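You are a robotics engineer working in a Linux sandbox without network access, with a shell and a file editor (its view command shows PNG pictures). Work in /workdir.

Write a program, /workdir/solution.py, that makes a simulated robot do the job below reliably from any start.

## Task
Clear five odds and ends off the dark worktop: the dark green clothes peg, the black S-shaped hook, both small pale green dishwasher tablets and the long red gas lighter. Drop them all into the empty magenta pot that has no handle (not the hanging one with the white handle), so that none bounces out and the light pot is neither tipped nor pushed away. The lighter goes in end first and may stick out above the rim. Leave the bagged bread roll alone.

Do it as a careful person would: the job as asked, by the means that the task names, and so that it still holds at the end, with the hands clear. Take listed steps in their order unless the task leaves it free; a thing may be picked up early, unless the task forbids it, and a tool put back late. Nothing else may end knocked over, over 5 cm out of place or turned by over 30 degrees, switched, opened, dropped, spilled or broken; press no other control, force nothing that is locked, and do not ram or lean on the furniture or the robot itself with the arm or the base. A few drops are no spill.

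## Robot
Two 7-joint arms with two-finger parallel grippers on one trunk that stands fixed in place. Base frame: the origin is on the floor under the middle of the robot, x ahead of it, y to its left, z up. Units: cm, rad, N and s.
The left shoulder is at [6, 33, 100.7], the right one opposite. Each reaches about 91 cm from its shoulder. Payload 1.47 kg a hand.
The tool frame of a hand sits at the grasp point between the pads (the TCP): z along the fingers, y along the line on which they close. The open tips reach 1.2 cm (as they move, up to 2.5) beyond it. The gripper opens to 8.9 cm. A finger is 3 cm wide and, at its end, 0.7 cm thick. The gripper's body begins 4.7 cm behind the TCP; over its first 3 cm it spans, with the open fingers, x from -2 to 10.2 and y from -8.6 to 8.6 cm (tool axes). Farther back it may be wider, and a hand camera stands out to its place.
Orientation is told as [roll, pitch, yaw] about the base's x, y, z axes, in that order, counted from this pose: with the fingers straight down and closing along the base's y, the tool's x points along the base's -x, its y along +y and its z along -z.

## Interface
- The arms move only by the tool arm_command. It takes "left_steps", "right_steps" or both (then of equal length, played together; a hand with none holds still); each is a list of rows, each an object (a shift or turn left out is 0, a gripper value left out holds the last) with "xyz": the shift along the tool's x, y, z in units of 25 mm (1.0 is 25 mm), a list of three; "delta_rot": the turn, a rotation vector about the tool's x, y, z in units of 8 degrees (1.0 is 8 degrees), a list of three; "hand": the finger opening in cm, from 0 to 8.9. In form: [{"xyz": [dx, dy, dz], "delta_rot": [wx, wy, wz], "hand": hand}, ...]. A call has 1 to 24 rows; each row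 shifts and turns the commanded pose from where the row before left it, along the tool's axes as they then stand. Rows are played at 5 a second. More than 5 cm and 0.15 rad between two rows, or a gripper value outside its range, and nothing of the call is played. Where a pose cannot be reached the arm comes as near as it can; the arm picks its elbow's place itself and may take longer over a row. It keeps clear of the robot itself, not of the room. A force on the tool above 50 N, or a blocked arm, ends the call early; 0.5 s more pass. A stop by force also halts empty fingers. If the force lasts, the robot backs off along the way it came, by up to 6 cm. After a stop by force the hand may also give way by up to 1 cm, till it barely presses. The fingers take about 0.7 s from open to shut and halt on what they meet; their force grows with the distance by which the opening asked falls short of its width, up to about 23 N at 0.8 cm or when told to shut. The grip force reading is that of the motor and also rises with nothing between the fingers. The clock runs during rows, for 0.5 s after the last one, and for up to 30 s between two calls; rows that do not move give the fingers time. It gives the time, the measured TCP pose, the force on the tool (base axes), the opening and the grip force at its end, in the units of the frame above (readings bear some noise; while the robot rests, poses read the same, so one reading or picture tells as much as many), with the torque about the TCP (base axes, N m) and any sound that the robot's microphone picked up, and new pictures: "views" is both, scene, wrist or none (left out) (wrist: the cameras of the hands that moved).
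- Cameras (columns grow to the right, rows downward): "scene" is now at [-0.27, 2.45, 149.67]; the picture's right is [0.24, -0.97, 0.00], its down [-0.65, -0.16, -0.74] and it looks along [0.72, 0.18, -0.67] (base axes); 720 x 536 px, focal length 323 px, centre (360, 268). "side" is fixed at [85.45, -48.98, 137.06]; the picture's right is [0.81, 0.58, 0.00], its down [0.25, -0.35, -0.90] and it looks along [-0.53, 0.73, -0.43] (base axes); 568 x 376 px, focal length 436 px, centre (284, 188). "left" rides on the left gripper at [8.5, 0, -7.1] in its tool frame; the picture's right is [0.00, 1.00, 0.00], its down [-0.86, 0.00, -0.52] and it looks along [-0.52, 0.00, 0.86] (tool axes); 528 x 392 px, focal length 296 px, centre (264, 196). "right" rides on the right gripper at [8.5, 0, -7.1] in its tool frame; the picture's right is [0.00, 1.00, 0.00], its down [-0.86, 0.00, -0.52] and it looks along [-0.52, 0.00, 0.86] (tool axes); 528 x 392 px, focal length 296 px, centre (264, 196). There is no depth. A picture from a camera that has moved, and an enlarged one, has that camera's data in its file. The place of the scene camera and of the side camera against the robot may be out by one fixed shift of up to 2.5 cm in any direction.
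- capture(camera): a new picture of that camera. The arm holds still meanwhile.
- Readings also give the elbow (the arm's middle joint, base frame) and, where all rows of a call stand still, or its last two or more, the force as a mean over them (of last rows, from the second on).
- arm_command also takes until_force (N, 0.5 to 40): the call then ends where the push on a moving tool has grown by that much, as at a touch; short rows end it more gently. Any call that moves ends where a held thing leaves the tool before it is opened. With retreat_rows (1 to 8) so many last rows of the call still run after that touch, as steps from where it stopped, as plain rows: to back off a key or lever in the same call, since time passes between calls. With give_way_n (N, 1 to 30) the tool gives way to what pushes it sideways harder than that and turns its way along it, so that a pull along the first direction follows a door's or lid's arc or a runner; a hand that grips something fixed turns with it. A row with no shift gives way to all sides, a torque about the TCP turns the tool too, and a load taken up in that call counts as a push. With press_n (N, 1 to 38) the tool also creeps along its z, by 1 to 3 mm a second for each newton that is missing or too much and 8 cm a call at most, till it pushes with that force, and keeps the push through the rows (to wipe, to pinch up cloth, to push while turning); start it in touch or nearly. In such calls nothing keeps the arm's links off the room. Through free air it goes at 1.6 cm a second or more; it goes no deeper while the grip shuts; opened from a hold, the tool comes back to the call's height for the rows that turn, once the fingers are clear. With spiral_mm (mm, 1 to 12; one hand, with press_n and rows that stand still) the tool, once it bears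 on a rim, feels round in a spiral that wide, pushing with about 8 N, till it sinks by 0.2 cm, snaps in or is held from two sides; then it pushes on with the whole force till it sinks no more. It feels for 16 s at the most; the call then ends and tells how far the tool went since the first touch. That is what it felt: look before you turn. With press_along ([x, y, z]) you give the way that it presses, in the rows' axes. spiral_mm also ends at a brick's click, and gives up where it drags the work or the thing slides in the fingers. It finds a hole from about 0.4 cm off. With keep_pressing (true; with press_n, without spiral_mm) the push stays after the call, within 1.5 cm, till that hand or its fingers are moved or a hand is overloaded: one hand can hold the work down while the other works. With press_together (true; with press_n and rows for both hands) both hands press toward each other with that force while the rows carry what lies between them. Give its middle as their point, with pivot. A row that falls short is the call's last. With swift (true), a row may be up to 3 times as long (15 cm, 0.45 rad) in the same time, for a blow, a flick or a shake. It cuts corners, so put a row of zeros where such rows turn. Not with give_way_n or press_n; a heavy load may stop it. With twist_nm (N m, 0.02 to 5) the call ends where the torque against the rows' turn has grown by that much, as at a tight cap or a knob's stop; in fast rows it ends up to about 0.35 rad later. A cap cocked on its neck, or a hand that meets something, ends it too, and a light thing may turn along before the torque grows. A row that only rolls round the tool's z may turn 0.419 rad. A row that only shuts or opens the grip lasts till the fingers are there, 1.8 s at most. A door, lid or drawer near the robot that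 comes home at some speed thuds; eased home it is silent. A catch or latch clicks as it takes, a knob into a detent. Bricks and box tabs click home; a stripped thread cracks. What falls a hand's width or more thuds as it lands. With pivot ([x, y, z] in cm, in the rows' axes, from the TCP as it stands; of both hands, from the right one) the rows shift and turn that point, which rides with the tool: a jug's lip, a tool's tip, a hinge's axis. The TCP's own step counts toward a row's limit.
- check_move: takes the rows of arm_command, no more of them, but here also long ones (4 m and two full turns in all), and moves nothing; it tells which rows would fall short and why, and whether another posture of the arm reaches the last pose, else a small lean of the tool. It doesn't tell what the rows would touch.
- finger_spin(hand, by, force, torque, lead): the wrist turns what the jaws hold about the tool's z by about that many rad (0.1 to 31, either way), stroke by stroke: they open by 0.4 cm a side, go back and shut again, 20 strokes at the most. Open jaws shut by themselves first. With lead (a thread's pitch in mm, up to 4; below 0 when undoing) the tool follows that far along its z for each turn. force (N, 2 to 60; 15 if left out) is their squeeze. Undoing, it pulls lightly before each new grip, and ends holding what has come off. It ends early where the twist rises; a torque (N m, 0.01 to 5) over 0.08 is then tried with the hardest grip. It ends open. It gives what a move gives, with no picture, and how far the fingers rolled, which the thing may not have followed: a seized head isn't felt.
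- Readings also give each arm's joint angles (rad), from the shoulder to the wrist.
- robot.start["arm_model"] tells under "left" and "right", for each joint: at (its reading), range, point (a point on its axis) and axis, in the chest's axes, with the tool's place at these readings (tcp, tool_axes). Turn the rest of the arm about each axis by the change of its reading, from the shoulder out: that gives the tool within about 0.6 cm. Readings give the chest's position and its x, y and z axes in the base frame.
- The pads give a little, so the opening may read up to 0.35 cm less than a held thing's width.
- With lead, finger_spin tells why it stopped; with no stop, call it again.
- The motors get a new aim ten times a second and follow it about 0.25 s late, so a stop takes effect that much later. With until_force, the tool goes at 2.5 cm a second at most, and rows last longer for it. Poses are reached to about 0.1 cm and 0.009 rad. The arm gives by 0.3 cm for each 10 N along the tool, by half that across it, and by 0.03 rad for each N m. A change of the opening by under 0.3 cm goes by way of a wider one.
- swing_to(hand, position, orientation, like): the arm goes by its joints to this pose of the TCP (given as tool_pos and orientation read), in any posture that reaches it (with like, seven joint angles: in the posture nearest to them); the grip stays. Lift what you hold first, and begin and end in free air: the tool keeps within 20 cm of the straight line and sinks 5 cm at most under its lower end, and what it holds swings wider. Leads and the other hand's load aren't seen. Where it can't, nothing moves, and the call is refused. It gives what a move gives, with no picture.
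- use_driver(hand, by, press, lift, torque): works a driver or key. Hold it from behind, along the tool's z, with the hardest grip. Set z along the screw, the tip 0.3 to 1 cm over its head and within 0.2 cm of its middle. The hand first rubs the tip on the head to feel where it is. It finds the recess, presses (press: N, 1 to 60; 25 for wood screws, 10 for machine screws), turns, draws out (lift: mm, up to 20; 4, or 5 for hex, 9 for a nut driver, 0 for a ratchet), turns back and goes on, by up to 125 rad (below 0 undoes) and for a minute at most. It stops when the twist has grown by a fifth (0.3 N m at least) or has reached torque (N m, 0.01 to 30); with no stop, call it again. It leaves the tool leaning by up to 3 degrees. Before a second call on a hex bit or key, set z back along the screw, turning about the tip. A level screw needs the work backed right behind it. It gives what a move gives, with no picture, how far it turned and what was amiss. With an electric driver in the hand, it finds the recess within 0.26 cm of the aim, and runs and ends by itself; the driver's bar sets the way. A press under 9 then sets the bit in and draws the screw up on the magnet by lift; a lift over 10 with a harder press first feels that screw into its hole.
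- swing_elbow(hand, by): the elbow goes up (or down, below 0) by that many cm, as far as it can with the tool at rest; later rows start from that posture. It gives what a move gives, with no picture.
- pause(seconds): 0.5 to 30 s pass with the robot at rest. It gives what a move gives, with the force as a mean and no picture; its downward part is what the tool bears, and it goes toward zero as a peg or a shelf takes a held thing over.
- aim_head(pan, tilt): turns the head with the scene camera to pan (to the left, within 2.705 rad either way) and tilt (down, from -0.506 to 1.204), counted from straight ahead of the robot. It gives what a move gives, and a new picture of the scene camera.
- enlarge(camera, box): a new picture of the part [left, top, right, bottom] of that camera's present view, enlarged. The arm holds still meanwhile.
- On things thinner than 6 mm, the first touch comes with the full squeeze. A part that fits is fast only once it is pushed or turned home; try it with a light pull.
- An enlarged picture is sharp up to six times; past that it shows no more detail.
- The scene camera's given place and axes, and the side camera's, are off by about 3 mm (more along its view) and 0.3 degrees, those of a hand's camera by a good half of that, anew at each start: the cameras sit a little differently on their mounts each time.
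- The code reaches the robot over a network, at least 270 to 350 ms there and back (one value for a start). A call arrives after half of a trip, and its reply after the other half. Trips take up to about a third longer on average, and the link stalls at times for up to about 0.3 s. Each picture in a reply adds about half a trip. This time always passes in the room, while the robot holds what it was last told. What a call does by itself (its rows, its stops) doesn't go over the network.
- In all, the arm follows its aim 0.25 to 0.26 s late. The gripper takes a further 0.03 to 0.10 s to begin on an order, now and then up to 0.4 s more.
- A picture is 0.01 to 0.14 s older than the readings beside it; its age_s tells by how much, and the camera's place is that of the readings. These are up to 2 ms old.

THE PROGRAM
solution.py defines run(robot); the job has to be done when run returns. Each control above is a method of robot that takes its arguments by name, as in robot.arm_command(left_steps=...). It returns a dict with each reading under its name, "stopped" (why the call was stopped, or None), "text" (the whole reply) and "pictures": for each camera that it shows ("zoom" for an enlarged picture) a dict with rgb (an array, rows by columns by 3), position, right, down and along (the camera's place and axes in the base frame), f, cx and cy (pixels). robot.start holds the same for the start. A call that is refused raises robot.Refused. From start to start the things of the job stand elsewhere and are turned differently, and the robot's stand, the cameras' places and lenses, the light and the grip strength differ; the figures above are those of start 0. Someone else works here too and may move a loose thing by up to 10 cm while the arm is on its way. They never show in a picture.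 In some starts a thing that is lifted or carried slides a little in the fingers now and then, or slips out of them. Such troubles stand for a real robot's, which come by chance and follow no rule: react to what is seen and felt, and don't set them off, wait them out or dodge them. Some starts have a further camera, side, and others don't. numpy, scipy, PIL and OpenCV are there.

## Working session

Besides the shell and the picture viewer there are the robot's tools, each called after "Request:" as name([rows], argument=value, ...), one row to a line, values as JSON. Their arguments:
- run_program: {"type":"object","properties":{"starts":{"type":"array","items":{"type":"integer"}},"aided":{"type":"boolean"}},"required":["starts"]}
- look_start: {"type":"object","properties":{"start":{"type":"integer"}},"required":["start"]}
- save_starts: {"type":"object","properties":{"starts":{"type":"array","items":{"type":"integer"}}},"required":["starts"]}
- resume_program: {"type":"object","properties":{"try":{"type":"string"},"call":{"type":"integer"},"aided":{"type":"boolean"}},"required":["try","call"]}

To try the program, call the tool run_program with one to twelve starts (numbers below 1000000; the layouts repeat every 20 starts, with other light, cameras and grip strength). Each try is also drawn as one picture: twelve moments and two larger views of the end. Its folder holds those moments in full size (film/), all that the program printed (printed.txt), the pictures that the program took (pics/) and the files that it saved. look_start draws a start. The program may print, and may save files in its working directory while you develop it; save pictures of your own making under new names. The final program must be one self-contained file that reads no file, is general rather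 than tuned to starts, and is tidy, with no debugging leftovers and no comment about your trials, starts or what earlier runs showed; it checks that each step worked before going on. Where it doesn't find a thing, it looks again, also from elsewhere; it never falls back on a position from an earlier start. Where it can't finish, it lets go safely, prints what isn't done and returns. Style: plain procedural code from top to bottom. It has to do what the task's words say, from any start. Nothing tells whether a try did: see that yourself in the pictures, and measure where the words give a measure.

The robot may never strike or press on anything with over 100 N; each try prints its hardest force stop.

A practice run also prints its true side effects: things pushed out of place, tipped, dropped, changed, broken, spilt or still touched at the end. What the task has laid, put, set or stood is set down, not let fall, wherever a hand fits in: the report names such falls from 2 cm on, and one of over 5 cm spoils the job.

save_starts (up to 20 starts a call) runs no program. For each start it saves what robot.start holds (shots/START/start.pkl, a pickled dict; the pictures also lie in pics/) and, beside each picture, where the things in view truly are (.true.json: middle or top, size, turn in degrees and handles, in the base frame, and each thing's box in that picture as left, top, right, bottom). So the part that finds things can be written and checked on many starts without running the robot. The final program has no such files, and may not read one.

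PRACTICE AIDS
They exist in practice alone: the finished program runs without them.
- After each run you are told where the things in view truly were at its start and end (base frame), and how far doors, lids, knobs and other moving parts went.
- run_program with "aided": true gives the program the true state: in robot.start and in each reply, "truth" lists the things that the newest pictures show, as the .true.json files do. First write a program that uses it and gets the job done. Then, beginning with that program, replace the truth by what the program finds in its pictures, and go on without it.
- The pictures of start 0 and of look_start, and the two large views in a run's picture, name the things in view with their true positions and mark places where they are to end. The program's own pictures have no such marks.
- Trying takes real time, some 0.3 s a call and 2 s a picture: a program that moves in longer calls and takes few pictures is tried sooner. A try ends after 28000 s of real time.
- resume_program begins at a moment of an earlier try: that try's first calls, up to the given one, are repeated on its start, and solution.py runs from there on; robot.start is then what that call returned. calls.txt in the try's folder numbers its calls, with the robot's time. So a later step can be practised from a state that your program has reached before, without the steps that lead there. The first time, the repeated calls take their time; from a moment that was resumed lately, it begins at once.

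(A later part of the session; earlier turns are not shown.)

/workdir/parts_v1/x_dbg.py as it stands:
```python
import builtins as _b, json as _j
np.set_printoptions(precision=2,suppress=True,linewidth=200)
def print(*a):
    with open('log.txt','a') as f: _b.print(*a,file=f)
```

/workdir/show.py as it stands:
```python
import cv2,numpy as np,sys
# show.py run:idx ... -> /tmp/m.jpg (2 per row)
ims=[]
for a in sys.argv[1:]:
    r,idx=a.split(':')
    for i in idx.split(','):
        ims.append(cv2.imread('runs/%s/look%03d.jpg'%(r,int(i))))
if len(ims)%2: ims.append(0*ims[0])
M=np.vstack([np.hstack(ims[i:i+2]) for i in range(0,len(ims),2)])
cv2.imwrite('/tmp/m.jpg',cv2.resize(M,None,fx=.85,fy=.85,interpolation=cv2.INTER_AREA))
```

```bash
cd /workdir && cat parts/3_see.py
```

```text
# ---------------------------------------------------------------- seeing

def project(view, points):
    """Pixel places and depths of points."""
    offset = points - view["position"]
    depth = np.maximum(offset @ view["along"], 0.5)
    flat = np.stack([offset @ view["right"], offset @ view["down"]], -1)
    return flat * (view["f"] / depth)[..., None] + [view["cx"] - 0.5, view["cy"] - 0.5], depth


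def sight_line(view, pixel):
    x, y = (pixel + 0.5 - [view["cx"], view["cy"]]) / view["f"]
    return unit(view["along"] + x * view["right"] + y * view["down"])


def at_height(view, pixel, height):
    """The point at that height which a pixel shows."""
    line = sight_line(view, pixel)
    return view["position"] + line * (height - view["position"][2]) / min(line[2], -0.05)


def sample(view, image, points, outside):
    """The image's values where the points show."""
    pixels, _ = project(view, points)
    column, row = np.moveaxis(np.round(pixels).astype(int), -1, 0)
    inside = (column >= 0) & (column < image.shape[1]) & (row >= 0) & (row < image.shape[0])
    return np.where(inside, image[np.where(inside, row, 0), np.where(inside, column, 0)], outside)


def silhouette(view, points):
    """Mask of the convex outline of some points."""
    mask = np.zeros(view["rgb"].shape[:2], np.uint8)
    pixels = np.clip(project(view, points)[0], -9000, 9000)
    return cv2.fillConvexPoly(mask, cv2.convexHull(np.round(pixels).astype(np.int32)), 1) > 0


def morph(image, operation, size):
    kernel = cv2.getStructuringElement(cv2.MORPH_ELLIPSE, (int(size) | 1, int(size) | 1))
    return cv2.morphologyEx(image.astype(np.uint8), operation, kernel).astype(image.dtype)


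def hands_mask(job, view):
    """Where the picture shows one of the two hands."""
    mask = np.zeros(view["rgb"].shape[:2], bool)
    for hand in ("left", "right"):
        tcp, axes = tool_of(job["reply"], hand)
        balls = hand_balls(job["reply"][hand + "_finger_gap"])
        own = np.linalg.norm(tcp - view["position"]) < 13
        side, depth = balls[:, 1], balls[:, 2] - balls[0, 2]
        parts = [(sign * side > 0) & band for sign in (-1, 1)
                 for band in (depth > -3.5, (depth < -2.5) & (depth > -6.5) & (np.abs(balls[:, 0]) < 1.1))]
        for part in parts + ([] if own else [depth < -4]):
            corners = balls[part, None, :3] + balls[part, None, 3:] * np.concatenate([np.eye(3), -np.eye(3)])
            points = tcp + corners.reshape(-1, 3) @ axes.T
            if own or ((points - view["position"]) @ view["along"]).min() > 3:
                mask |= silhouette(view, points)
    return morph(mask, cv2.MORPH_DILATE, 9)


def worktop_mask(job, view):
    """Where the picture shows the stretch of worktop between the sink and the wall."""
    x, y = np.meshgrid(np.linspace(0.7, 44, 25), np.linspace(0.7, 46, 25))
    points = job["corner"] + np.stack([x.ravel(), y.ravel(), 0 * x.ravel()], 1)
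    return silhouette(view, points)


def develop(job, picture):
    """A hand camera's picture with masks for the things' colours, for thin dark lines and for the hands."""
    view = {key: np.asarray(value) for key, value in picture.items()}
    smooth = cv2.GaussianBlur(view["rgb"].astype(np.float32) / 255, (0, 0), 0.7)
    hue, colour, light = np.moveaxis(cv2.cvtColor(smooth, cv2.COLOR_RGB2HSV), -1, 0)
    view["light"], view["hands"] = light, hands_mask(job, view)
    view["magenta"] = (hue > 305) & (hue < 341) & (colour > 0.6) & (light > 0.09)
    scale = view["f"] * max(-view["along"][2], 0.7) / max(view["position"][2] - job["corner"][2], 10)
    grey = np.uint8(255 * light)
    ground = cv2.medianBlur(grey, int(min(9 * scale, 151)) | 1) / 255
    view["green"] = (hue > 65) & (hue < 135) & (colour > 0.12) & (light > 0.25)
    white = (colour < 0.2) & (light > 1.9 * ground) & (light > 0.33) & worktop_mask(job, view)
    masks = {
        "pot": view["magenta"],
        "lighter": ((hue > 343) | (hue < 4)) & (colour > 0.45) & (light > 0.3),
        "tablet": morph(view["green"] & (colour < 0.45) | white, cv2.MORPH_OPEN, max(0.55 * scale, 3)),
        "peg": (hue > 140) & (hue < 181) & (colour > 0.33) & (light > 0.06),
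    }
    view["masks"] = {kind: morph(morph(mask, cv2.MORPH_OPEN, 3), cv2.MORPH_CLOSE, 25 if kind == "lighter" else 7)
                     for kind, mask in masks.items()}
    coloured = morph(np.any(list(view["masks"].values()), 0), cv2.MORPH_DILATE, 5)
    beside = np.minimum(morph(grey, cv2.MORPH_CLOSE, max(0.85 * scale, 7)), 1.1 * cv2.medianBlur(grey, int(2 * scale) | 1))
    darkness = np.clip((beside - grey) / (beside + 5), 0, 0.4) * ~(coloured | view["hands"])
    view["darkness"], view["scale"] = cv2.GaussianBlur(darkness, (0, 0), 0.08 * scale), scale
    return view


def outlines(view, kind, least=25):
    """The patches of a kind's colour, largest first.

    Each comes with how far it reaches in every compass direction, and whether something may be
    hiding its true edge there.
    """
    mask = view["masks"][kind]
    cover = view["hands"].copy()
    for other in ("pot", "lighter") if kind != "pot" else ("lighter", "tablet", "peg"):
        if other != kind:
            cover |= view["masks"][other]
    cover[[0, -1]] = cover[:, [0, -1]] = True
    cover = morph(cover, cv2.MORPH_DILATE, 7)
    _, labels, stats, middles = cv2.connectedComponentsWithStats(mask.astype(np.uint8))
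    found = []
    for i in 1 + np.argsort(-stats[1:, cv2.CC_STAT_AREA]):
        if stats[i, cv2.CC_STAT_AREA] < least:
            break
        rows, columns = np.nonzero(labels == i)
        reach = np.stack([columns, rows], 1) @ COMPASS.T
        cut = ((reach > reach.max(0) - 1) & cover[rows, columns, None]).any(0)
        found.append({"view": view, "middle": middles[i], "area": len(rows), "reach": reach.max(0) + 0.3, "cut": cut})
    return found


def main_outlines(views, kind):
    """The largest patch of the pot's or the lighter's colour below each camera; the hanging pot is above."""
    found = []
    for view in views:
        found += [outline for outline in outlines(view, kind, 120) if sight_line(view, outline["middle"])[2] < -0.05][:1]
    return found


def points_of(thing):
    """The thing's points in the base frame; of a tablet only the upper part is bright."""
    points = thing["at"] + SHAPES[thing["kind"]] @ thing["axes"].T
    if thing["kind"] == "tablet":
        points[:, 2] = np.maximum(points[:, 2], points[:, 2].max() - 0.7)
    return points


def misfit(thing, seen):
    """By how much the thing overreaches each outline in each direction, in units of the likely error."""
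    errors = []
    for outline in seen:
        pixels, depth = project(outline["view"], points_of(thing))
        over = ((pixels @ COMPASS.T).max(0) - outline["reach"]) * depth.mean() / outline["view"]["f"]
        errors.append(np.where(outline["cut"] & (over > 0), 0.02, 1) * over / (0.17 + 0.002 * depth.mean()))
    return np.concatenate(errors)


def error_of(thing, seen):
    """The mean misfit along the edges that are in clear view."""
    errors = misfit(thing, seen)
    telling = (errors < 0) | ~np.concatenate([outline["cut"] for outline in seen])
    return np.abs(errors).sum() / max(telling.sum(), 6)


def fit(place, guess, spread, seen):
    """Adjust the numbers that `place` makes a thing from, within their likely spread, to match the outlines."""
    def residuals(numbers):
        return np.concatenate([misfit(place(numbers), seen), (numbers - guess) / spread])

    thing = place(least_squares(residuals, guess, loss="soft_l1", max_nfev=25, xtol=1e-4).x)
    return {**thing, "error": error_of(thing, seen), "seen": seen}


def resting(job, kind, rest, numbers):
    """A thing in one of its ways of resting, at yaw, x, y and, if given, that much above the worktop's height."""
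    tilt, height = RESTS[kind][rest]
    at = np.array([*numbers[1:3], job["corner"][2] + height + sum(numbers[3:])])
    return {"kind": kind, "rest": rest, "at": at, "axes": turn(numbers[0] * UP) @ turn(tilt)}


def placings(job, kind, rest, view, pixel, count):
    """The yaw, x and y, for so many yaws, that bring a resting thing's middle to that pixel."""
    middle = points_of(resting(job, kind, rest, np.zeros(3))).mean(0)
    spot = at_height(view, pixel, middle[2])
    return [np.array([yaw, *(spot - turn(yaw * UP) @ middle)[:2]]) for yaw in np.arange(count) * 2 * np.pi / count]


def fit_resting(job, kind, seen):
    """The resting thing that best matches these outlines."""
    fits = []
    for rest in range(len(RESTS[kind])):
        place = partial(resting, job, kind, rest)
        guesses = placings(job, kind, rest, seen[0]["view"], seen[0]["middle"], 1 if kind == "pot" else 18)
        guesses.sort(key=lambda guess: error_of(place(guess), seen))
        fits += [fit(place, np.append(guess, 0), np.array([3, 30, 30, 0.15]), seen) for guess in guesses[:3]]
    return min(fits, key=lambda thing: thing["error"] + 0.3 * (thing["rest"] > 0))


def fit_loose(thing, seen, slack, sway):
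    """The thing shifted and turned about its middle, by about so much at most, to match the outlines."""
    middle = points_of(thing).mean(0)

    def place(numbers):
        spin = turn(numbers[3:])
        return {**thing, "at": middle + numbers[:3] + spin @ (thing["at"] - middle), "axes": spin @ thing["axes"]}

    return fit(place, np.zeros(6), np.repeat([slack, sway], 3), seen)


def on_worktop(job, point):
    x, y = (point - job["corner"])[:2]
    return -1 < x < 44 and (-1.5 < y < (46 if x < 13 else 38) or x < 8 and -40 < y < 0)


def in_sight(job, view, point, but=None):
    """Whether the camera looks well down on the point, with nothing known in between."""
    line = point + np.linspace(0, 0.9, 60)[:, None] * (view["position"] - point)
    tall = [thing for thing in job["things"] if thing["kind"] == "lighter" and thing is not but]
    room = obstacles({**job, "things": tall, "left_arm": []}, margin=-0.3)
    steep = unit(view["position"] - point)[2] > 0.42
    return steep and not sample(view, view["hands"], point, True) and distance(room, line).min() > 0


def find_hook(job, view):
    """The hook where its wire best follows thin dark lines on the worktop, in a list of one or none."""
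    def darkness(pixels):
        return map_coordinates(view["darkness"], [pixels[..., 1], pixels[..., 0]], order=1)

    def wire(rest, numbers):
        return project(view, points_of(resting(job, "hook", rest, numbers)))[0]

    crowd = cv2.GaussianBlur(np.float32(view["darkness"] > 0.2), (0, 0), 1.5 * view["scale"]) * worktop_mask(job, view)
    peaks = np.argwhere((crowd > 0.03) & (crowd == cv2.dilate(crowd, np.ones((31, 31)))))[:, ::-1]
    peaks = [peak for peak in peaks if in_sight(job, view, at_height(view, peak, job["corner"][2] + 1))]
    shifts = np.stack(grid(*[np.linspace(-1.8, 1.8, 17) * view["scale"]] * 2), 1)
    fits = []
    for peak in sorted(peaks, key=lambda peak: -crowd[peak[1], peak[0]])[:4]:
        for rest in range(len(RESTS["hook"])):
            wires = np.array([wire(rest, guess) for guess in placings(job, "hook", rest, view, peak, 48)])
            scores = darkness(wires[:, None] + shifts[:, None]).mean(-1)
            yaw, shift = np.unravel_index(scores.argmax(), scores.shape)
            guess = placings(job, "hook", rest, view, peak + shifts[shift], 48)[yaw]
            numbers = least_squares(lambda numbers: 0.5 - darkness(wire(rest, numbers)), guess, x_scale=[0.4, 1, 1], max_nfev=20).x
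            pixels = wire(rest, numbers)
            length = np.linalg.norm(np.diff(pixels[:len(HOOK_WIRE)], axis=0), axis=1).sum()
            if (darkness(pixels) > 0.16).mean() > 0.8:
                fits.append(((darkness(pixels) - 0.12).mean() * length, resting(job, "hook", rest, numbers)))
    return [max(fits, key=lambda pair: pair[0])[1]] if fits else []


def is_glare(job, view, tablet):
    """A true tablet lies on grey ground; it shows green or, white side up, is far brighter than that ground."""
    shape = silhouette(view, points_of(tablet))
    ring = morph(shape, cv2.MORPH_DILATE, 11) & ~morph(shape, cv2.MORPH_DILATE, 5)
    ground = max(np.median(view["light"][part]) for part in (ring, ring | worktop_mask(job, view) & ~view["hands"]))
    stands_out = view["green"][shape].mean() > 0.2 or np.median(view["light"][shape]) > 2 * ground
    return not stands_out or view["green"][ring].mean() > 0.45


def find_solids(job, view, kind):
    """The pegs or tablets that a view shows on the worktop."""
    found = []
    for outline in outlines(view, kind):
        spot = at_height(view, outline["middle"], job["corner"][2] + 1)
        area = outline["area"] * (project(view, spot)[1] / view["f"]) ** 2
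        if 3 < area < 24 and outline["cut"].mean() < 0.4 and on_worktop(job, spot) and in_sight(job, view, spot):
            found.append(fit_resting(job, kind, [outline]))
    return [thing for thing in found if thing["error"] < 1.1 and not (kind == "tablet" and is_glare(job, view, thing))]


def bare_floor(job, view):
    """How far each point of the pot's floor is from the wall and from what lies on it, as seen from above."""
    bright = np.percentile(view["light"][view["masks"]["pot"]], 50)
    bare = sample(view, view["magenta"] & (view["light"] > 0.4 * bright), job["pot"]["at"] + POT_FLOOR, False)
    return 0.15 * distance_transform_edt(bare & (np.linalg.norm(POT_FLOOR, axis=-1) < POT_FOOT - 0.1))


def step_in_light(views, places, along, across):
    """Which of the places has bright before it and dark behind it, all along a line; and how clearly."""
    points = places[:, None] + across
    steps = []
    for view in views:
        light = np.where(view["hands"], np.nan, view["light"])
        before, behind = (sample(view, light, points + side * along, np.nan) for side in (-0.45, 0.45))
        steps.append(np.clip((before - behind) / (before + behind + 0.05), -0.3, 0.3))
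    steps = np.concatenate(steps, 1)
    contrast = np.nansum(steps, 1) / (np.isfinite(steps).sum(1) + 15)
    best = (contrast > 0.8 * contrast.max()) & (np.abs(np.arange(len(places)) - contrast.argmax()) < 10)
    return places[best].mean(0) if best.any() else places[0], contrast.max()


def find_corner(job, views):
    """Where the worktop's front edge meets the line of the sink's left edge, or None."""
    ahead, left = np.eye(3)[:2]
    front, sharp = step_in_light(views, job["pot"]["at"] - np.arange(4, 40, 0.1)[:, None] * ahead, ahead,
                                 np.arange(-35, 25, 0.5)[:, None] * left)
    corner, clear = step_in_light(views, front - np.arange(4, 40, 0.1)[:, None] * left, left,
                                  np.arange(15, 31, 0.25)[:, None] * ahead)
    print("   edges", round(sharp, 2), round(clear, 2))  # DEBUG
    return corner if min(sharp, clear) > 0.12 else None
```

```bash
cd /workdir && cat parts/4_plan.py parts/5_move.py
```

```text
# ---------------------------------------------------------------- obstacles and planning

def rods_of(thing):
    """A thing as rods (end, end, radius) in the base frame."""
    return [(thing["at"] + thing["axes"] @ np.array(a), thing["at"] + thing["axes"] @ np.array(b), r)
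            for a, b, r in RODS[thing["kind"]]]


def obstacles(job, but=None, hollow=False, margin=0.4):
    """What the hand must keep off."""
    bottle, broad = job["corner"] + BOTTLE, np.array([2.0, -1.7, 0])
    rods = [(bottle + s * broad + 2 * UP, bottle + s * broad + 13 * UP, 3.2 + margin) for s in (-1, 0, 1)]
    rods += [(bottle + 13 * UP, bottle + 16 * UP, 3.4 + margin), (bottle + 16 * UP, bottle + 22.5 * UP, 2 + margin)]
    rods += job["left_arm"]
    for thing in job["things"]:
        if thing is not but:
            rods += [(a, b, r + (margin + 0.1 if thing["kind"] == "lighter" else -0.3)) for a, b, r in rods_of(thing)]
    return {"boxes": FITTINGS + job["corner"] + np.array([[-margin], [margin]]), "rods": rods, "hollow": hollow,
            "pot": job["pot"]["at"], "edge": job["corner"][0] - 2, "top": job["corner"][2]}


def distance(room, points):
    """Distance from points to the nearest obstacle other than the worktop."""
    flat = points.reshape(-1, 3).astype(np.float32)
    low, high = flat.min(0), flat.max(0)
    x, y, z = (flat - room["pot"].astype(np.float32)).T
    out = np.hypot(x, y) - POT_FOOT - (POT_RIM - POT_FOOT) * np.minimum(z / POT_HEIGHT, 1)
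    out = np.maximum(np.abs(out + 0.1) - 0.1 if room["hollow"] else out, 0)
    best = np.hypot(out, np.maximum(z - POT_HEIGHT, 0))
    for a, b in room["boxes"].astype(np.float32):
        if (np.maximum(a - high, low - b) < 9).all():
            gap = np.maximum(np.maximum(a - flat, flat - b), 0)
            best = np.minimum(best, np.sqrt(np.einsum("ij,ij->i", gap, gap)))
    for a, b, radius in room["rods"]:
        if (np.maximum(np.minimum(a, b) - high, low - np.maximum(a, b)) < 9 + radius).all():
            gap, run = flat - a.astype(np.float32), (b - a).astype(np.float32)
            gap -= np.clip(gap @ run / (run @ run), 0, 1)[:, None] * run
            best = np.minimum(best, np.sqrt(np.einsum("ij,ij->i", gap, gap)) - radius)
    return best.reshape(points.shape[:-1])


def clearance(job, room, poses, balls, links=None):
    """Least room round hand, load and forearm at an array of poses, counted up to 3 cm.

    The finger plates and the load may come right down to the worktop.
    """
    axes = axes_of(poses)
    points = poses[..., None, :3] + balls[:, :3] @ axes.swapaxes(-1, -2)
    least = (distance(room, points) - balls[:, 3]).min(-1)
    floor = np.hypot(points[..., 2] - room["top"], np.maximum(room["edge"] - points[..., 0], 0))
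    floor = np.where((points[..., 2] < room["top"]) & (points[..., 0] > room["edge"]), -floor, floor) - balls[:, 3]
    body = np.zeros(len(balls), bool)
    body[PLATE_BALLS:len(hand_balls(OPEN))] = True
    least = np.minimum(least, floor[..., body].min(-1))
    least = np.minimum(least, np.where(floor[..., ~body].min(-1) < -0.7, -1, 3))
    if links is None:
        wrist = wrist_centre(job, poses, axes)
        elbow = wrist + 35 * unit(job["shoulder"] + 25 * UP - wrist)
    else:
        wrist, elbow = links[..., 4, :], links[..., 3, :]
    arm = wrist[..., None, :] + np.linspace(0, 1, 6)[:, None] * (elbow - wrist)[..., None, :]
    girth = np.array([6.0, 5.5, 5.5, 6.5, 8.0, 9.0])
    floor = np.hypot(np.maximum(arm[..., 2] - room["top"], 0), np.maximum(room["edge"] - arm[..., 0], 0))
    return np.minimum(least, (np.minimum(distance(room, arm), floor) - girth).min(-1))


def strides(a, b):
    """How many steps of 2 cm or 0.1 rad lie between two poses."""
    change = b - a
    return np.maximum(np.linalg.norm(change[..., :3], axis=-1) / 2, np.linalg.norm(change[..., 3:], axis=-1) / 0.1)


def joined(corners, count=None):
    """Evenly spaced poses along straight legs through the corners."""
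    corners = np.array(corners)
    marks = np.concatenate([[0], np.cumsum(strides(corners[:-1], corners[1:]) + 1e-6)])
    at = np.linspace(0, marks[-1], (count or int(marks[-1]) + 1) + 1)[1:]
    return np.stack([np.interp(at, marks, column) for column in corners.T], 1)


def route(job, room, goal, balls, then):
    """Corners of a short free way to the goal from which the arm can go on to the poses `then`, or None."""
    def raised(pose, height, back):
        toward = unit((job["shoulder"] - pose[:3]) * [1, 1, 0])
        return shifted(pose, back * toward + max(height - pose[2], 0) * UP)

    start = job["aim"]
    ways = [[start, goal]]
    middle = (start + goal) / 2
    for height, back in itertools.product(room["top"] + np.array([10, 17, 23, 29, 35]), (0, 7, 15)):
        first, last = raised(start, height, back), raised(goal, height, back)
        ways += [[start, raised(middle, height, back), goal], [start, first, goal], [start, last, goal],
                 [start, first, last, goal]]
        if back:
            ways.append([start, first, raised(middle, height, 2 * back), last, goal])
    lengths = np.array([strides(np.array(way[:-1]), np.array(way[1:])).sum() for way in ways])
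    ends = min(clearance(job, room, np.array([start, goal]), balls).min(), 2.5)
    best = None
    for batch in np.array_split(np.argsort(lengths), [1, 8, 28]):
        paths = np.array([joined(ways[i], int(lengths[batch].max()) + 2) for i in batch])
        steps = paths.shape[1]
        paths = np.concatenate([paths, np.tile(joined([goal, *then]), (len(batch), 1, 1))], 1)
        _, links, good = follow(job, job["joints"], paths)
        if good.any():
            room_left = clearance(job, room, paths[good, :steps], balls, links[good, :steps]).min(1)
            worth = np.minimum(room_left, ends - 0.1) - 0.002 * lengths[batch[good]]
            k = int(np.argmax(worth))
            if best is None or room_left[k] > best[1]:
                best = (ways[batch[good][k]][1:], room_left[k])
            if best[1] >= ends - 0.1:
                break
    return best[0] if best is not None and best[1] > min(0.3, ends - 0.1) else None


def leaning_axes(closing, pitch, roll):
    """Tool axes that close along that heading, pitched about it and then rolled."""
    zero = np.zeros_like(pitch)
    return (turn((closing - np.pi / 2)[:, None] * UP) @ FINGERS_DOWN
            @ turn(np.stack([zero, pitch, zero], 1)) @ turn(np.stack([roll, zero, zero], 1)))


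def grid(*ranges):
    return [column.ravel() for column in np.meshgrid(*ranges, indexing="ij")]


def backed(poses, by):
    return shifted(poses, -by * axes_of(poses)[..., 2])


def ranked(job, room, poses, hovers, cost, balls, least_room=0.15):
    """The poses that are in reach and free, also on the way from their hovers, best first."""
    away = strides(job["aim"], hovers)
    cost = cost + 0.008 * away - 0.3 * np.exp(-away / 2)
    order = np.flatnonzero(within_reach(job, poses) & within_reach(job, hovers))
    order = order[np.argsort(cost[order])][:1500]
    least = np.full(len(order), 3.0)
    for part in (0, 1, 0.5, 0.2, 0.75):
        if len(order):
            least = np.minimum(least, clearance(job, room, poses[order] + part * (hovers - poses)[order], balls))
            order, least = order[least > least_room], least[least > least_room]
    score = 1.6 * np.minimum(least, 1.0) + 0.5 * np.minimum(least, 2.0) - cost[order]
    return [{"pose": poses[order[k]], "hover": hovers[order[k]], "score": score[k], "clear": least[k]} for k in np.argsort(-score)]


def reachable(job, options, load=np.zeros((0, 4))):
    """The best option to whose hover a way leads, with that way, or None."""
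    tried = []
    for option in options:
        if len(tried) < 14 and all(strides(option["hover"], hover) > 1.5 for hover in tried):
            tried.append(option["hover"])
            balls = np.concatenate([hand_balls(option.get("gap", job["reply"]["right_finger_gap"])), load])
            way = route(job, obstacles(job), option["hover"], balls, [option["pose"], option["hover"]])
            if way is not None:
                return {**option, "way": way}
    return None


def view_options(job, spot):
    """Poses whose camera looks down on that spot of the worktop, best first."""
    out = spot - job["shoulder"]
    swerve, slant, height = grid(np.radians([-60, -30, 0, 30, 60]), [0, 0.15, 0.3], [31, 35.5, 40])
    axes = leaning_axes(np.arctan2(out[1], out[0]) - np.pi / 2 + swerve, 0.54 + slant, 0 * slant)
    camera = spot - (height / np.cos(slant))[:, None] * (axes @ [-0.515, 0, 0.857])
    poses = pose_of(job, camera - axes @ [8.5, 0, -7.1], axes)
    cost = 0.6 * np.abs(swerve) + 6 * slant + 0.1 * np.abs(height - 35.5)
    return ranked(job, obstacles(job), poses, poses, cost, hand_balls(OPEN), least_room=1.5)


def low_grasps(job, place, line, width, leeway, gap, skews):
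    """Poses and costs that pinch something low, with the finger tips just off the worktop."""
    heading, top = np.arctan2(line[1], line[0]), min(place[2] - job["corner"][2] + 0.7, 1.8)
    flip, skew, pitch, roll, slide = grid([0, np.pi], np.radians(skews), np.radians(np.arange(-63, 64, 7)),
                                          np.radians([-24, -16, -8, 0, 8, 16, 24]), [-leeway, 0, leeway])
    axes = leaning_axes(heading + flip + skew, pitch, roll)
    height = 0.2 - np.minimum(lowest_tip(axes, width), lowest_tip(axes, gap))
    x, z = grid(np.linspace(-1.4, 1.4, 15), tip_reach(width) - np.linspace(0.1, 2.9, 15))
    plate = np.stack([x, 0 * x, z], 1) @ axes.swapaxes(1, 2)
    touching = plate[..., 2] + (height + np.abs(axes[:, 2, 1]) * width / 2)[:, None] < top
    area = touching.sum(1) * 0.04
    middle = (plate * touching[..., None]).sum(1) / np.maximum(touching.sum(1), 1)[:, None]
    position = place + slide[:, None] * [-np.sin(heading), np.cos(heading), 0] - middle
    position[:, 2] = job["corner"][2] + height
    cost = 0.9 * np.abs(pitch) + 3.0 * np.abs(roll) + 1.5 * np.abs(skew) + 0.3 * np.abs(slide) + 0.8 * np.maximum(1.2 - area, 0)
    keep = area > 0.45
    return pose_of(job, position[keep], axes[keep]), cost[keep]


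def upright_grasps(job, thing):
    """Poses and costs for taking the standing lighter near its top, well above the button."""
    closing, pitch = grid(np.radians(np.arange(0, 360, 10)), np.radians(np.r_[-65:-20:5, 25:70:5]))
    axes = leaning_axes(closing, pitch, 0 * pitch)
    position = thing["at"] + LIGHTER_HOLD * UP - 0.8 * axes[..., 2] * [1, 1, 0]
    broad = axes[..., 1] @ thing["axes"][:, 0]
    cost = 1.2 * np.abs(np.abs(pitch) - 0.75) + 0.8 * np.abs(broad) + 0.4 * (axes[:, 2, 0] < 0)
    return pose_of(job, position, axes), cost


def lying_grasps(job, thing):
    """Families of grasps for a lying thing: opening, poses and costs."""
    families = []
    for place, line, width, leeway, penalty in PINCHES[thing["kind"]]:
        place, line = thing["at"] + thing["axes"] @ place, thing["axes"] @ line
        spares = [(2.0, [-10, 0, 10], 0), (1.2, [0], 0.6)] + [(2.7, [-20, 20], 0), (3.5, [-30, 30], 0)] * (width < 3)
        for spare, skews, tight in spares * bool(abs(line[2]) < 0.6):
            gap = min(width + 3.5 * abs(line[2]) + spare, OPEN)
            poses, cost = low_grasps(job, place, line, width, leeway, gap, skews)
            if thing["kind"] == "lighter":
                upended = np.arccos(axes_of(poses)[..., 2] @ unit(thing["at"] + 12 * thing["axes"][:, 2] - place))
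                poses, cost = poses[upended < 1.25], (cost + 2.5 * np.abs(upended - 0.75))[upended < 1.25]
            families.append((gap, poses, cost + penalty + tight))
    return families


def grasp_options(job, thing):
    """Free grasps of a thing, best first; those like an earlier miss come late."""
    standing = thing["kind"] == "lighter" and thing["rest"] == 0
    options = []
    for gap, poses, cost in [(5.5, *upright_grasps(job, thing))] if standing else lying_grasps(job, thing):
        cost = cost + sum(0.8 * (strides(poses, miss) < 1.5) for miss in job["misses"])
        found = ranked(job, obstacles(job, but=thing), poses, backed(poses, 8), cost, hand_balls(gap))
        options += [{**option, "gap": gap} for option in found]
    return sorted(options, key=lambda option: -option["score"])


def in_hand(job, thing):
    """A thing in the frame of the right tool."""
    axes = axes_of(job["pose"])
    return {**thing, "at": (thing["at"] - job["pose"][:3]) @ axes, "axes": axes.T @ thing["axes"]}


def in_room(job, held):
    """A held thing in the base frame."""
    axes = axes_of(job["pose"])
    return {**held, "at": job["pose"][:3] + axes @ held["at"], "axes": axes @ held["axes"]}


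def balls_of(thing):
    """A thing as balls (x, y, z, radius)."""
    return np.array([[*(a + part * (b - a)), radius] for a, b, radius in rods_of(thing)
                     for part in np.linspace(0, 1, 2 + int(np.linalg.norm(b - a) / 1.5))])


def drop_options(job, held, gap):
    """Poses that hold a small thing as deep in the mouth of the pot as the hand fits, best first."""
    closing, pitch, depth, beyond = grid(np.radians(np.arange(0, 360, 20)), np.radians(np.arange(-49, 50, 7)),
                                         [-3.6, -2.8, -2.0, -1.2, -0.4, 0.8, 2.5], [0, 0.8])
    axes, load = leaning_axes(closing, pitch, 0 * pitch), balls_of(held)
    middle = job["pot"]["at"]
    for thing in job["things"]:
        if "rest" not in thing:
            middle = middle - 1.5 * unit((points_of(thing).mean(0) - middle) * [1, 1, 0])
    position = (middle + (POT_HEIGHT + depth)[:, None] * UP
                + beyond[:, None] * unit(axes[..., 2] * [1, 1, 0]) - axes @ load[:, :3].mean(0))
    poses = pose_of(job, position, axes)
    hovers = shifted(backed(poses, 2.5), (3.5 - depth)[:, None] * UP)
    cost = 0.3 * depth + 0.3 * beyond + 0.8 * np.abs(pitch)
    return ranked(job, obstacles(job, hollow=True), poses, hovers, cost, np.concatenate([hand_balls(gap), load]))


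def leading_end(held):
    """The end of the held lighter that is farther from the fingers, and the way from it along the lighter."""
    shaft = held["axes"][:, 2]
    if -held["at"] @ shaft > LIGHTER_LENGTH / 2:
        return held["at"], shaft
    return held["at"] + LIGHTER_LENGTH * shaft, -shaft


def stand_options(job, held, gap, spot):
    """Poses that stand the held lighter on that spot of the pot's floor, leaning close to the wall, best first."""
    end, shaft = leading_end(held)
    side = unit(np.cross([0, 1, 0], shaft))
    heading, toward, lean = grid(np.radians(np.arange(0, 360, 15)), np.radians(np.arange(0, 360, 30)),
                                 np.radians(np.arange(3, 24, 2)))
    leaning = turn(lean[:, None] * np.stack([-np.sin(toward), np.cos(toward), 0 * lean], 1))
    axes = leaning @ turn(heading[:, None] * UP) @ np.stack([side, np.cross(shaft, side), shaft])
    poses = pose_of(job, job["pot"]["at"] + spot - axes @ end, axes)
    hovers = shifted(poses, np.tile((POT_HEIGHT + 1.5) * UP, (len(poses), 1)))
    room, load = obstacles(job, hollow=True), balls_of(held)
    upper = load[(load[:, :3] - end) @ shaft > 5]
    to_wall = (distance(room, poses[:, None, :3] + upper[:, :3] @ axes.swapaxes(1, 2)) - upper[:, 3]).min(1)
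    inside = np.linalg.norm(spot[:2] + POT_HEIGHT * leaning[:, :2, 2], axis=1) < POT_RIM - 1
    keep = inside & (to_wall > 0.3)
    cost = 1.5 * to_wall + 2 * lean
    return ranked(job, room, poses[keep], hovers[keep], cost[keep], hand_balls(gap))


def standing_spots(job):
    """Spots of the pot's floor for the end of the lighter, the freest first."""
    out = np.linalg.norm(POT_FLOOR[..., :2], axis=-1)
    worth = np.where(out < 2.6, np.minimum(job["floor"], 1.3) + 0.05 * out, -1)
    spots = []
    for _ in range(5):
        spots.append(POT_FLOOR[np.unravel_index(worth.argmax(), worth.shape)])
        worth[np.linalg.norm(POT_FLOOR - spots[-1], axis=-1) < 1.5] = -1
    return spots

# ---------------------------------------------------------------- moving

def note(job, reply):
    """Keep the newest readings."""
    job["reply"] = reply
    job["joints"] = np.array(reply["right_joint angles"])
    job["pose"] = pose_of(job, *tool_of(reply, "right"), job["joints"][6])
    if reply["stopped"] or "aim" not in job:
        job["aim"] = job["pose"]
    return reply


def move(job, corners, pace=3.5, **options):
    """Play straight legs through the corners at `pace` cm a row. True if nothing stopped them."""
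    poses = [job["aim"]]
    for corner in corners:
        change = corner - poses[-1]
        steps = max(np.linalg.norm(change[:3]) / pace, np.linalg.norm(change[3:]) / 0.1)
        count = int(steps + 1.9) if steps > 1 else 1
        weights = np.minimum(np.minimum(np.arange(count), np.arange(count)[::-1]) + 0.6, 1)
        poses += list(poses[-1] + np.cumsum(weights)[:, None] / weights.sum() * change)
    poses = np.array(poses)
    axes = axes_of(poses)
    rows = [{"xyz": ((poses[k + 1, :3] - poses[k, :3]) @ axes[k] / 2.5).tolist(),
             "delta_rot": (Rotation.from_matrix(axes[k].T @ axes[k + 1]).as_rotvec() / np.radians(8)).tolist()}
            for k in range(len(poses) - 1)]
    for first in range(0, len(rows), 24):
        job["aim"] = poses[min(first + 24, len(rows))]
        reply = note(job, job["robot"].arm_command(right_steps=rows[first:first + 24], **options))
        print("  mv t", reply["t"], np.round(job["aim"], 2), "err", np.round(job["pose"] - job["aim"], 2), "gap", reply["right_finger_gap"], "F", reply["right_ft_force"], "q", job["joints"].round(2), reply["stopped"])  # DEBUG
        if reply["stopped"]:
            return False
    return True


def set_gap(job, gap):
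    reply = note(job, job["robot"].arm_command(right_steps=[{"hand": float(gap)}]))
    print("  gap", gap, reply["right_finger_gap"], reply["right_grasp_force"], reply["right_ft_force"], reply["stopped"])  # DEBUG
    return reply["right_finger_gap"]


def swing(job, hand, joints):
    """Bring an arm into a posture by its joints."""
    tcp, axes, _, _ = forward(job, np.array([joints]), hand)
    angles = Rotation.from_matrix(axes[0] @ FINGERS_DOWN).as_euler("xyz")
    reply = note(job, job["robot"].swing_to(hand=hand, position=tcp[0].tolist(), orientation=angles.tolist(),
                                            like=[float(angle) for angle in joints]))
    job["aim"] = job["pose"]
    print("  swing t", reply["t"], hand, reply[hand + "_joint angles"], reply[hand + "_tool_pos"], reply["stopped"])  # DEBUG
    return not reply["stopped"]


def park_left_arm(job):
    """Draw the left arm back, the elbow first away from the side wall, its camera on the worktop."""
    swing(job, "left", [-0.05, -0.25, 0.2, 1.6, 0.0, 1.8, -2.4])
    swing(job, "left", [-0.5, -1.31, 0.0, 2.71, 0.68, 1.48, 1.95])
    tcp, axes, _, _ = forward(job, np.array([job["reply"]["left_joint angles"]]), "left")
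    job["left_arm"] = [(tcp[0] - 4 * axes[0][:, 2], tcp[0] - 25 * axes[0][:, 2], 12.0)]
```

```bash
cd /workdir && cat parts/6_job.py parts/x_dbg.py
```

```text
# ---------------------------------------------------------------- keeping track

def photograph(job):
    """New views from the right and the left hand camera."""
    views = [develop(job, job["robot"].capture(camera=hand)["pictures"][hand]) for hand in ("right", "left")]
    dump(job, views)  # DEBUG
    return views


def pooled(job, old, seen):
    """A thing fitted to new outlines together with its earlier ones, or None if it hasn't stayed where it was."""
    if old is None or "rest" not in old or "seen" not in old or error_of(old, seen) > 6:
        return None
    thing = fit_resting(job, old["kind"], seen + old["seen"][:4])
    return thing if max(thing["error"], error_of(thing, seen)) < 1.4 else None


def relocate(job, kind, old, seen):
    """The pot or the lighter where these outlines show it, or None."""
    stayed = pooled(job, old, seen)
    if stayed is not None:
        return stayed
    fresh = fit_resting(job, kind, seen)
    clear = sum((~outline["cut"]).sum() for outline in seen)
    return fresh if fresh["error"] < 1.3 and clear > 14 else None


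def track_pot(job, views):
    seen = main_outlines(views, "pot")
    pot = relocate(job, "pot", job["pot"], seen) if seen else None
    for outline in seen if pot is None else []:
        pot = pot or relocate(job, "pot", job["pot"], [outline])
    job["pot"], job["pot_seen"] = pot or job["pot"], pot is not None


def lighter_in_pot(job, seen):
    """The lighter leaning in the pot, either end down, if that matches the outlines."""
    guesses = []
    for flip, toward, yaw in itertools.product((0, np.pi), np.arange(0, 6.2, 0.52), (0, 0.8, 1.6, 2.4)):
        axes = turn(toward * UP) @ turn([0, 0.3, 0]) @ turn(yaw * UP) @ turn([flip, 0, 0])
        end = job["pot"]["at"] + 0.6 * UP
        guesses.append({"kind": "lighter", "at": end - (flip > 0) * LIGHTER_LENGTH * axes[:, 2], "axes": axes})
    guesses.sort(key=lambda guess: error_of(guess, seen))
    lighter = min((fit_loose(guess, seen, 2, 0.4) for guess in guesses[:6]), key=lambda thing: thing["error"])
    ends = lighter["at"] + np.array([[0], [LIGHTER_LENGTH]]) * lighter["axes"][:, 2] - job["pot"]["at"]
    low = ends[ends[:, 2].argmin()]
    print("   in pot?", round(lighter["error"], 2), ends.tolist())  # DEBUG
    return lighter if lighter["error"] < 1.6 and np.hypot(*low[:2]) < POT_RIM and low[2] < 6 else None


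def track_lighter(job, views):
    """Follow the lighter, which may stand or lie on the worktop or lean in the pot; there it has no "rest"."""
    old = next((thing for thing in job["things"] if thing["kind"] == "lighter"), None)
    seen = main_outlines(views, "lighter")
    new = relocate(job, "lighter", old, seen) if seen else None
    if new is not None and distance(obstacles({**job, "things": []}), balls_of(new)[:, :3]).min() <= 0:
        new = None
    if new is None and seen and job["dropped"].count("lighter"):
        new = lighter_in_pot(job, seen)
    if new is not None or old is not None and in_sight(job, views[0], points_of(old).mean(0), old) and not seen:
        job["things"] = [thing for thing in job["things"] if thing is not old] + ([{**new, "fresh": True}] if new else [])


def track_small(job, view, kind):
    """Take in the sightings of a kind; earlier ones stand unless the view shows that the thing has gone."""
    found = find_hook(job, view) if kind == "hook" else find_solids(job, view, kind)
    found = [pooled(job, same_thing(job, new), new.get("seen")) or new for new in found]
    kept = [old for old in job["things"] if old["kind"] != kind
            or all(apart(new, old) > 2.8 for new in found) and not has_gone(job, view, old)]
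    job["things"] = kept + [{**new, "fresh": True} for new in found]


def has_gone(job, view, thing):
    """Whether a thing's place is in clear view and doesn't show its colour."""
    points, colour = points_of(thing), view["masks"].get(thing["kind"])
    if colour is not None and sample(view, colour, points.mean(0), False):
        return False
    return all(in_sight(job, view, point + 0.3 * UP) for point in points[::len(points) // 8])


def apart(a, b):
    """How far a thing has moved over the worktop between two sightings."""
    return np.linalg.norm((points_of(a).mean(0) - points_of(b).mean(0))[:2])


def forget(job, thing):
    job["things"] = [other for other in job["things"] if other["kind"] != thing["kind"] or apart(other, thing) > 1]


def look(job, views=None):
    """Bring the map of the worktop up to date. What these views show is marked fresh."""
    views = views or photograph(job)
    for thing in job["things"]:
        thing["fresh"] = False
    track_pot(job, views)
    track_lighter(job, views)
    for kind in ("peg", "hook", "tablet"):
        track_small(job, views[0], kind)
    show(job, views)  # DEBUG
    return views


def go_over(job, spot):
    """Bring the right camera over a spot of the worktop."""
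    option = reachable(job, view_options(job, spot))
    if option is None or not move(job, option["way"]):
        return False
    if job["reply"]["right_finger_gap"] < OPEN - 0.3:
        set_gap(job, OPEN)
    return True


def loose_things(job):
    """The things that are still on the worktop, in the order of the task."""
    return sorted((thing for thing in job["things"] if "rest" in thing), key=lambda thing: WANTED.index(thing["kind"]))


def unaccounted(job):
    """The kinds that are neither known to be on the worktop nor in the pot."""
    known = [thing["kind"] for thing in job["things"]] + [kind for kind in job["dropped"] if kind != "lighter"]
    return [kind for i, kind in enumerate(WANTED) if WANTED[:i + 1].count(kind) > known.count(kind)]


def search(job):
    """Look from more and more places till everything is accounted for."""
    spots = [job["pot"]["at"] + [x, y, 0] for x, y in ((-8, 8), (6, -9), (-8, -12), (7, 6))]
    spots += [job["corner"] + [x, y, 0] for x, y in ((10, 0), (8, 20), (8, 36), (30, 4), (6, -18))]
    for spot in spots:
        if unaccounted(job) and go_over(job, spot):
            look(job)


def look_into_pot(job):
    """Look from straight above the pot. Gives the area of its floor that has changed since last time."""
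    for _ in range(3):
        spot = job["pot"]["at"]
        go_over(job, spot)
        view = look(job)[0]
        if job["pot_seen"] and np.linalg.norm(job["pot"]["at"] - spot) < 3:
            before, job["floor"] = job["floor"], bare_floor(job, view)
            return 0.15 ** 2 * morph((before > 0) != (job["floor"] > 0), cv2.MORPH_OPEN, 1).sum()
    return 0


def find_workplace(job):
    """Find the pot, the height of the worktop and its edges. True if they were found."""
    def place(numbers):
        return {"kind": "pot", "rest": 0, "at": numbers, "axes": np.eye(3)}

    views, job["corner"] = [], job["shoulder"] - 15 * UP
    for shift in (None, (-8, -12), (-14, -16), (-14, -4)):
        if shift:
            go_over(job, job["pot"]["at"] + [*shift, 0])
        views = photograph(job) + views
        seen = main_outlines(views[:2], "pot")
        if not seen:
            return False
        guess = seen[-1]["view"]["position"] + 45 * sight_line(seen[-1]["view"], seen[-1]["middle"])
        job["pot"] = fit(place, guess, 100, seen)
        # Till the edges are seen, the kitchen is taken to be as near to the pot as it can be.
        job["corner"] = job["pot"]["at"] - [19, 19, 0]
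        corner = find_corner(job, views[:-2:2]) if shift else None
        print("pot", job["pot"]["at"], job["pot"]["error"], "corner", corner)  # DEBUG
        if corner is not None and job["pot"]["error"] < 1.3:
            job["corner"] = corner
            look(job)
            return True
    return False


# ---------------------------------------------------------------- the job

def same_thing(job, thing):
    """The thing as the map has it now, or None."""
    alike = [other for other in loose_things(job) if other["kind"] == thing["kind"]]
    return min(alike, key=lambda other: np.linalg.norm(other["at"] - thing["at"]), default=None)


def approach(job, thing, grasp):
    """Bring the open fingers in line with a thing, and follow it if it has been moved.

    Gives the thing and its grasp as last seen, or None.
    """
    for _ in range(5):
        set_gap(job, grasp["gap"])
        if not move(job, grasp["way"]):
            return None
        look(job)
        planned, thing = thing, same_thing(job, thing)
        grasp = thing and reachable(job, grasp_options(job, thing))
        print("  at hover", thing and (thing["fresh"], round(apart(thing, planned), 2)), grasp and (grasp["pose"], grasp["gap"], round(grasp["clear"], 2)))  # DEBUG
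        if not grasp:
            return None
        if strides(job["aim"], grasp["hover"]) < 2 and apart(thing, planned) < 1.5:
            set_gap(job, grasp["gap"])
            return (thing, grasp) if move(job, grasp["way"], pace=2) else None
    return None


def lower_to_worktop(job, grasp):
    """Feel for the worktop with the finger tips, correct its height and stop just above it. True if it was there."""
    if not move(job, [backed(grasp["pose"], 1.2)], pace=0.5, until_force=4):
        return False
    if move(job, [grasp["pose"], shifted(grasp["pose"], -1.6 * UP)], pace=0.2, until_force=3):
        return False
    higher = job["pose"][2] + lowest_tip(axes_of(job["pose"]), grasp["gap"]) - job["corner"][2]
    print("  higher", round(higher, 2), round(job["corner"][2] + higher, 2))  # DEBUG
    if higher > 0.7:
        return False
    job["corner"] = job["corner"] + np.clip(higher, -0.4, 0.3) * UP
    return move(job, [shifted(grasp["pose"], higher * UP)])


def pick_up(job, thing, grasp):
    """Take a thing off the worktop. Gives it in the tool's frame, or None with the hand open and drawn back."""
    found = approach(job, thing, grasp)
    if found is None:
        return None
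    thing, grasp = found
    standing = thing["kind"] == "lighter" and thing["rest"] == 0
    there = move(job, [backed(grasp["pose"], 4.5)], pace=2)
    if there and standing:
        look(job)
        now = same_thing(job, thing)
        there = now is not None and apart(now, thing) < 0.7 and move(job, [grasp["pose"]], pace=1.5)
    elif there:
        there = lower_to_worktop(job, grasp)
    forget(job, thing)
    if there and 0.15 < set_gap(job, 0) < grasp["gap"] - 0.2:
        held = {**in_hand(job, thing), "grasp": {**grasp, "pose": job["aim"]}}
        move(job, [backed(job["aim"], 2.5)], pace=1.5)
        if holding(job):
            return held
    job["misses"].append(grasp["pose"])
    set_gap(job, grasp["gap"])
    move(job, [backed(job["aim"], 1), grasp["hover"]], pace=2)
    return None


def holding(job):
    """Whether the fingers still have something between them; after a stop they get time to close."""
    return (set_gap(job, 0) if job["reply"]["stopped"] else job["reply"]["right_finger_gap"]) > 0.15


def carry_to_pot(job, held, options):
    """Carry a thing over the pot, and follow the pot if it has been moved. `options` plans for a held thing.

    Gives the thing as it is then held and the option whose hover is reached, or None.
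    """
    option = reachable(job, options(held), balls_of(held))
    if option is None:
        move(job, [held["grasp"]["hover"]], pace=2)
        option = reachable(job, options(held), balls_of(held))
    for _ in range(5):
        if option is None:
            return None
        move(job, option["way"], pace=2.5)
        if not holding(job):
            return None
        views, planned = photograph(job), job["pot"]["at"]
        track_pot(job, views)
        seen = main_outlines(views, "lighter")
        if held["kind"] == "lighter" and seen:
            fitted = fit_loose(in_room(job, held), seen, 0.6, 0.12)
            print("   held", round(fitted["error"], 2), fitted["at"] - in_room(job, held)["at"], fitted["axes"][:, 2])  # DEBUG
            held = in_hand(job, fitted) if fitted["error"] < 1.6 else held
        show(job, views, in_room(job, held))  # DEBUG
        option = reachable(job, options(held), balls_of(held))
        print("  over pot", job["pot_seen"], option and (option["pose"], round(option["clear"], 2)))  # DEBUG
        if option and strides(job["aim"], option["hover"]) < 2 and np.linalg.norm(job["pot"]["at"] - planned) < 1.5:
            move(job, option["way"], pace=2)
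            return (held, option) if holding(job) else None
    return None


def drop_in_pot(job, held):
    """Let a small thing go inside the mouth of the pot."""
    gap = job["reply"]["right_finger_gap"] + 1.2
    found = carry_to_pot(job, held, lambda held: drop_options(job, held, gap))
    if found is None:
        return False
    move(job, [found[1]["pose"]], pace=1.5)
    set_gap(job, gap)
    move(job, [found[1]["hover"]], pace=2)
    return True


def stand_in_pot(job, held):
    """Stand the lighter on the floor of the pot, between the other things, and let it lean on the wall."""
    gap = job["reply"]["right_finger_gap"] + 2.0
    for number, spot in enumerate(standing_spots(job)):
        found = carry_to_pot(job, held, lambda held: stand_options(job, held, gap, spot))
        if not holding(job):
            return False
        if found is None:
            continue
        held, option = found
        move(job, [shifted(option["pose"], 5.5 * UP)], pace=1.5)
        move(job, [shifted(option["pose"], -0.5 * UP)], pace=0.3, until_force=2)
        height = job["pose"][2] - option["pose"][2]
        print("  spot", spot, "height", height)  # DEBUG
        body_first = -held["at"] @ held["axes"][:, 2] < LIGHTER_LENGTH / 2
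        if height < (4 if body_first else 0.9 + 0.5 * number):
            set_gap(job, gap)
            job["robot"].pause(seconds=0.7)
            move(job, [backed(job["aim"], 3), shifted(backed(job["aim"], 7), 3 * UP)], pace=1.5)
            return True
        move(job, [option["hover"]], pace=2)
    return False


def let_go_safely(job, held):
    """Set what the hand may still hold down on the worktop."""
    print("LET GO")  # DEBUG
    grasp = held["grasp"]
    if holding(job):
        option = reachable(job, [grasp], balls_of(held))
        move(job, option["way"] if option else [shifted(job["aim"], 3 * UP), grasp["hover"]], pace=2)
        move(job, [grasp["pose"]], pace=0.4, until_force=3)
    set_gap(job, grasp["gap"])
    move(job, [backed(job["aim"], 4)], pace=1.5)


def clear_worktop(job):
    """Bring the things into the pot one by one, looking anew after each try."""
    search(job)
    look_into_pot(job)
    for _ in range(16):
        if all(thing["kind"] == "lighter" for thing in loose_things(job)):
            search(job)
        plans = ((thing, reachable(job, grasp_options(job, thing))) for thing in loose_things(job))
        thing, grasp = next((plan for plan in plans if plan[1]), (None, None))
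        if thing is None:
            return
        print("==", thing["kind"], thing["at"], grasp["pose"], grasp["gap"], round(grasp["clear"], 2))  # DEBUG
        held = pick_up(job, thing, grasp)
        if held is None:
            go_over(job, thing["at"] * [1, 1, 0] + job["corner"] * UP)
            look(job)
            continue
        deliver = stand_in_pot if held["kind"] == "lighter" else drop_in_pot
        if deliver(job, held):
            job["dropped"].append(held["kind"])
        else:
            let_go_safely(job, held)
        change = look_into_pot(job)
        print("  change", change, job["dropped"])  # DEBUG


def run(robot):
    start = robot.start
    job = {"robot": robot, "model": start["arm_model"], "chest": np.array(start["chest position"]),
           "things": [], "dropped": [], "misses": [], "left_arm": [], "floor": np.zeros(POT_FLOOR.shape[:2])}
    job["shoulder"] = job["chest"] + job["model"]["right"]["point"][0]
    note(job, start)
    park_left_arm(job)
    if not find_workplace(job):
        print("Not done: the pot and the edges of the worktop were not found.")
        return
    clear_worktop(job)
    go_over(job, job["corner"] + [4, 0, 0])
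    left = [thing["kind"] for thing in loose_things(job)]
    if left or unaccounted(job):
        say("Not done: still on the worktop:", left, "not found:", unaccounted(job))
    else:
        say("Done: all five things are in the pot.")


import builtins as _b, pickle as _p
np.set_printoptions(precision=2,suppress=True,linewidth=200)
say=_b.print
_n=[0]
def print(*a):
    with open('log.txt','a') as f: _b.print(*a,file=f)
def dump(job,views):
    _n[0]+=1
    keep={k:job[k] for k in ('corner','dropped','aim','pose','joints','model','chest','shoulder','left_arm') if k in job}
    keep['reply']={k:v for k,v in job['reply'].items() if k not in('pictures','text')}
    slim=lambda t:{k:v for k,v in t.items() if k!='seen'}
    keep['things']=[slim(t) for t in job['things']];keep['pot']=slim(job['pot']) if 'pot' in job else None
    keep['pics']=[{k:v[k] for k in ('rgb','position','right','down','along','f','cx','cy')} for v in views]
    _p.dump(keep,open('look%03d.pkl'%_n[0],'wb'))
def show(job,views,held=None):
    print(' look%d'%_n[0],'pot',job['pot']['at'],job['pot_seen'],round(job['pot']['error'],2),' | '.join('%s%s r%s %s y%d e%.2f'%(t['kind'][:3],'*' if t.get('fresh') else '',t.get('rest'),t['at'][:2].round(1),np.degrees(np.arctan2(t['axes'][1,0],t['axes'][0,0])),t.get('error',0)) for t in job['things']))
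    ims=[]
    for v in views:
        im=(255*(v['rgb'][:,:,::-1]/255)**.7).astype('u1').copy()
        for t in job['things']+[job['pot']]+([held] if held else []):
            px=np.clip(project(v,points_of(t))[0],-5000,5000)
            cv2.polylines(im,[np.round(px[:17]).astype('i4') if t['kind']=='hook' else cv2.convexHull(np.round(px).astype('i4'))],t['kind']!='hook',(255,255,255) if t.get('fresh',True) else (0,200,255),1)
        ims.append(im)
    cv2.putText(ims[0],str(_n[0]),(5,25),0,.8,(0,255,255),2)
    cv2.imwrite('look%03d.jpg'%_n[0],np.hstack(ims))
```

```bash
cd /workdir && python3 show.py 013_start54:5,6,8,9
```

```text
(no output)
```

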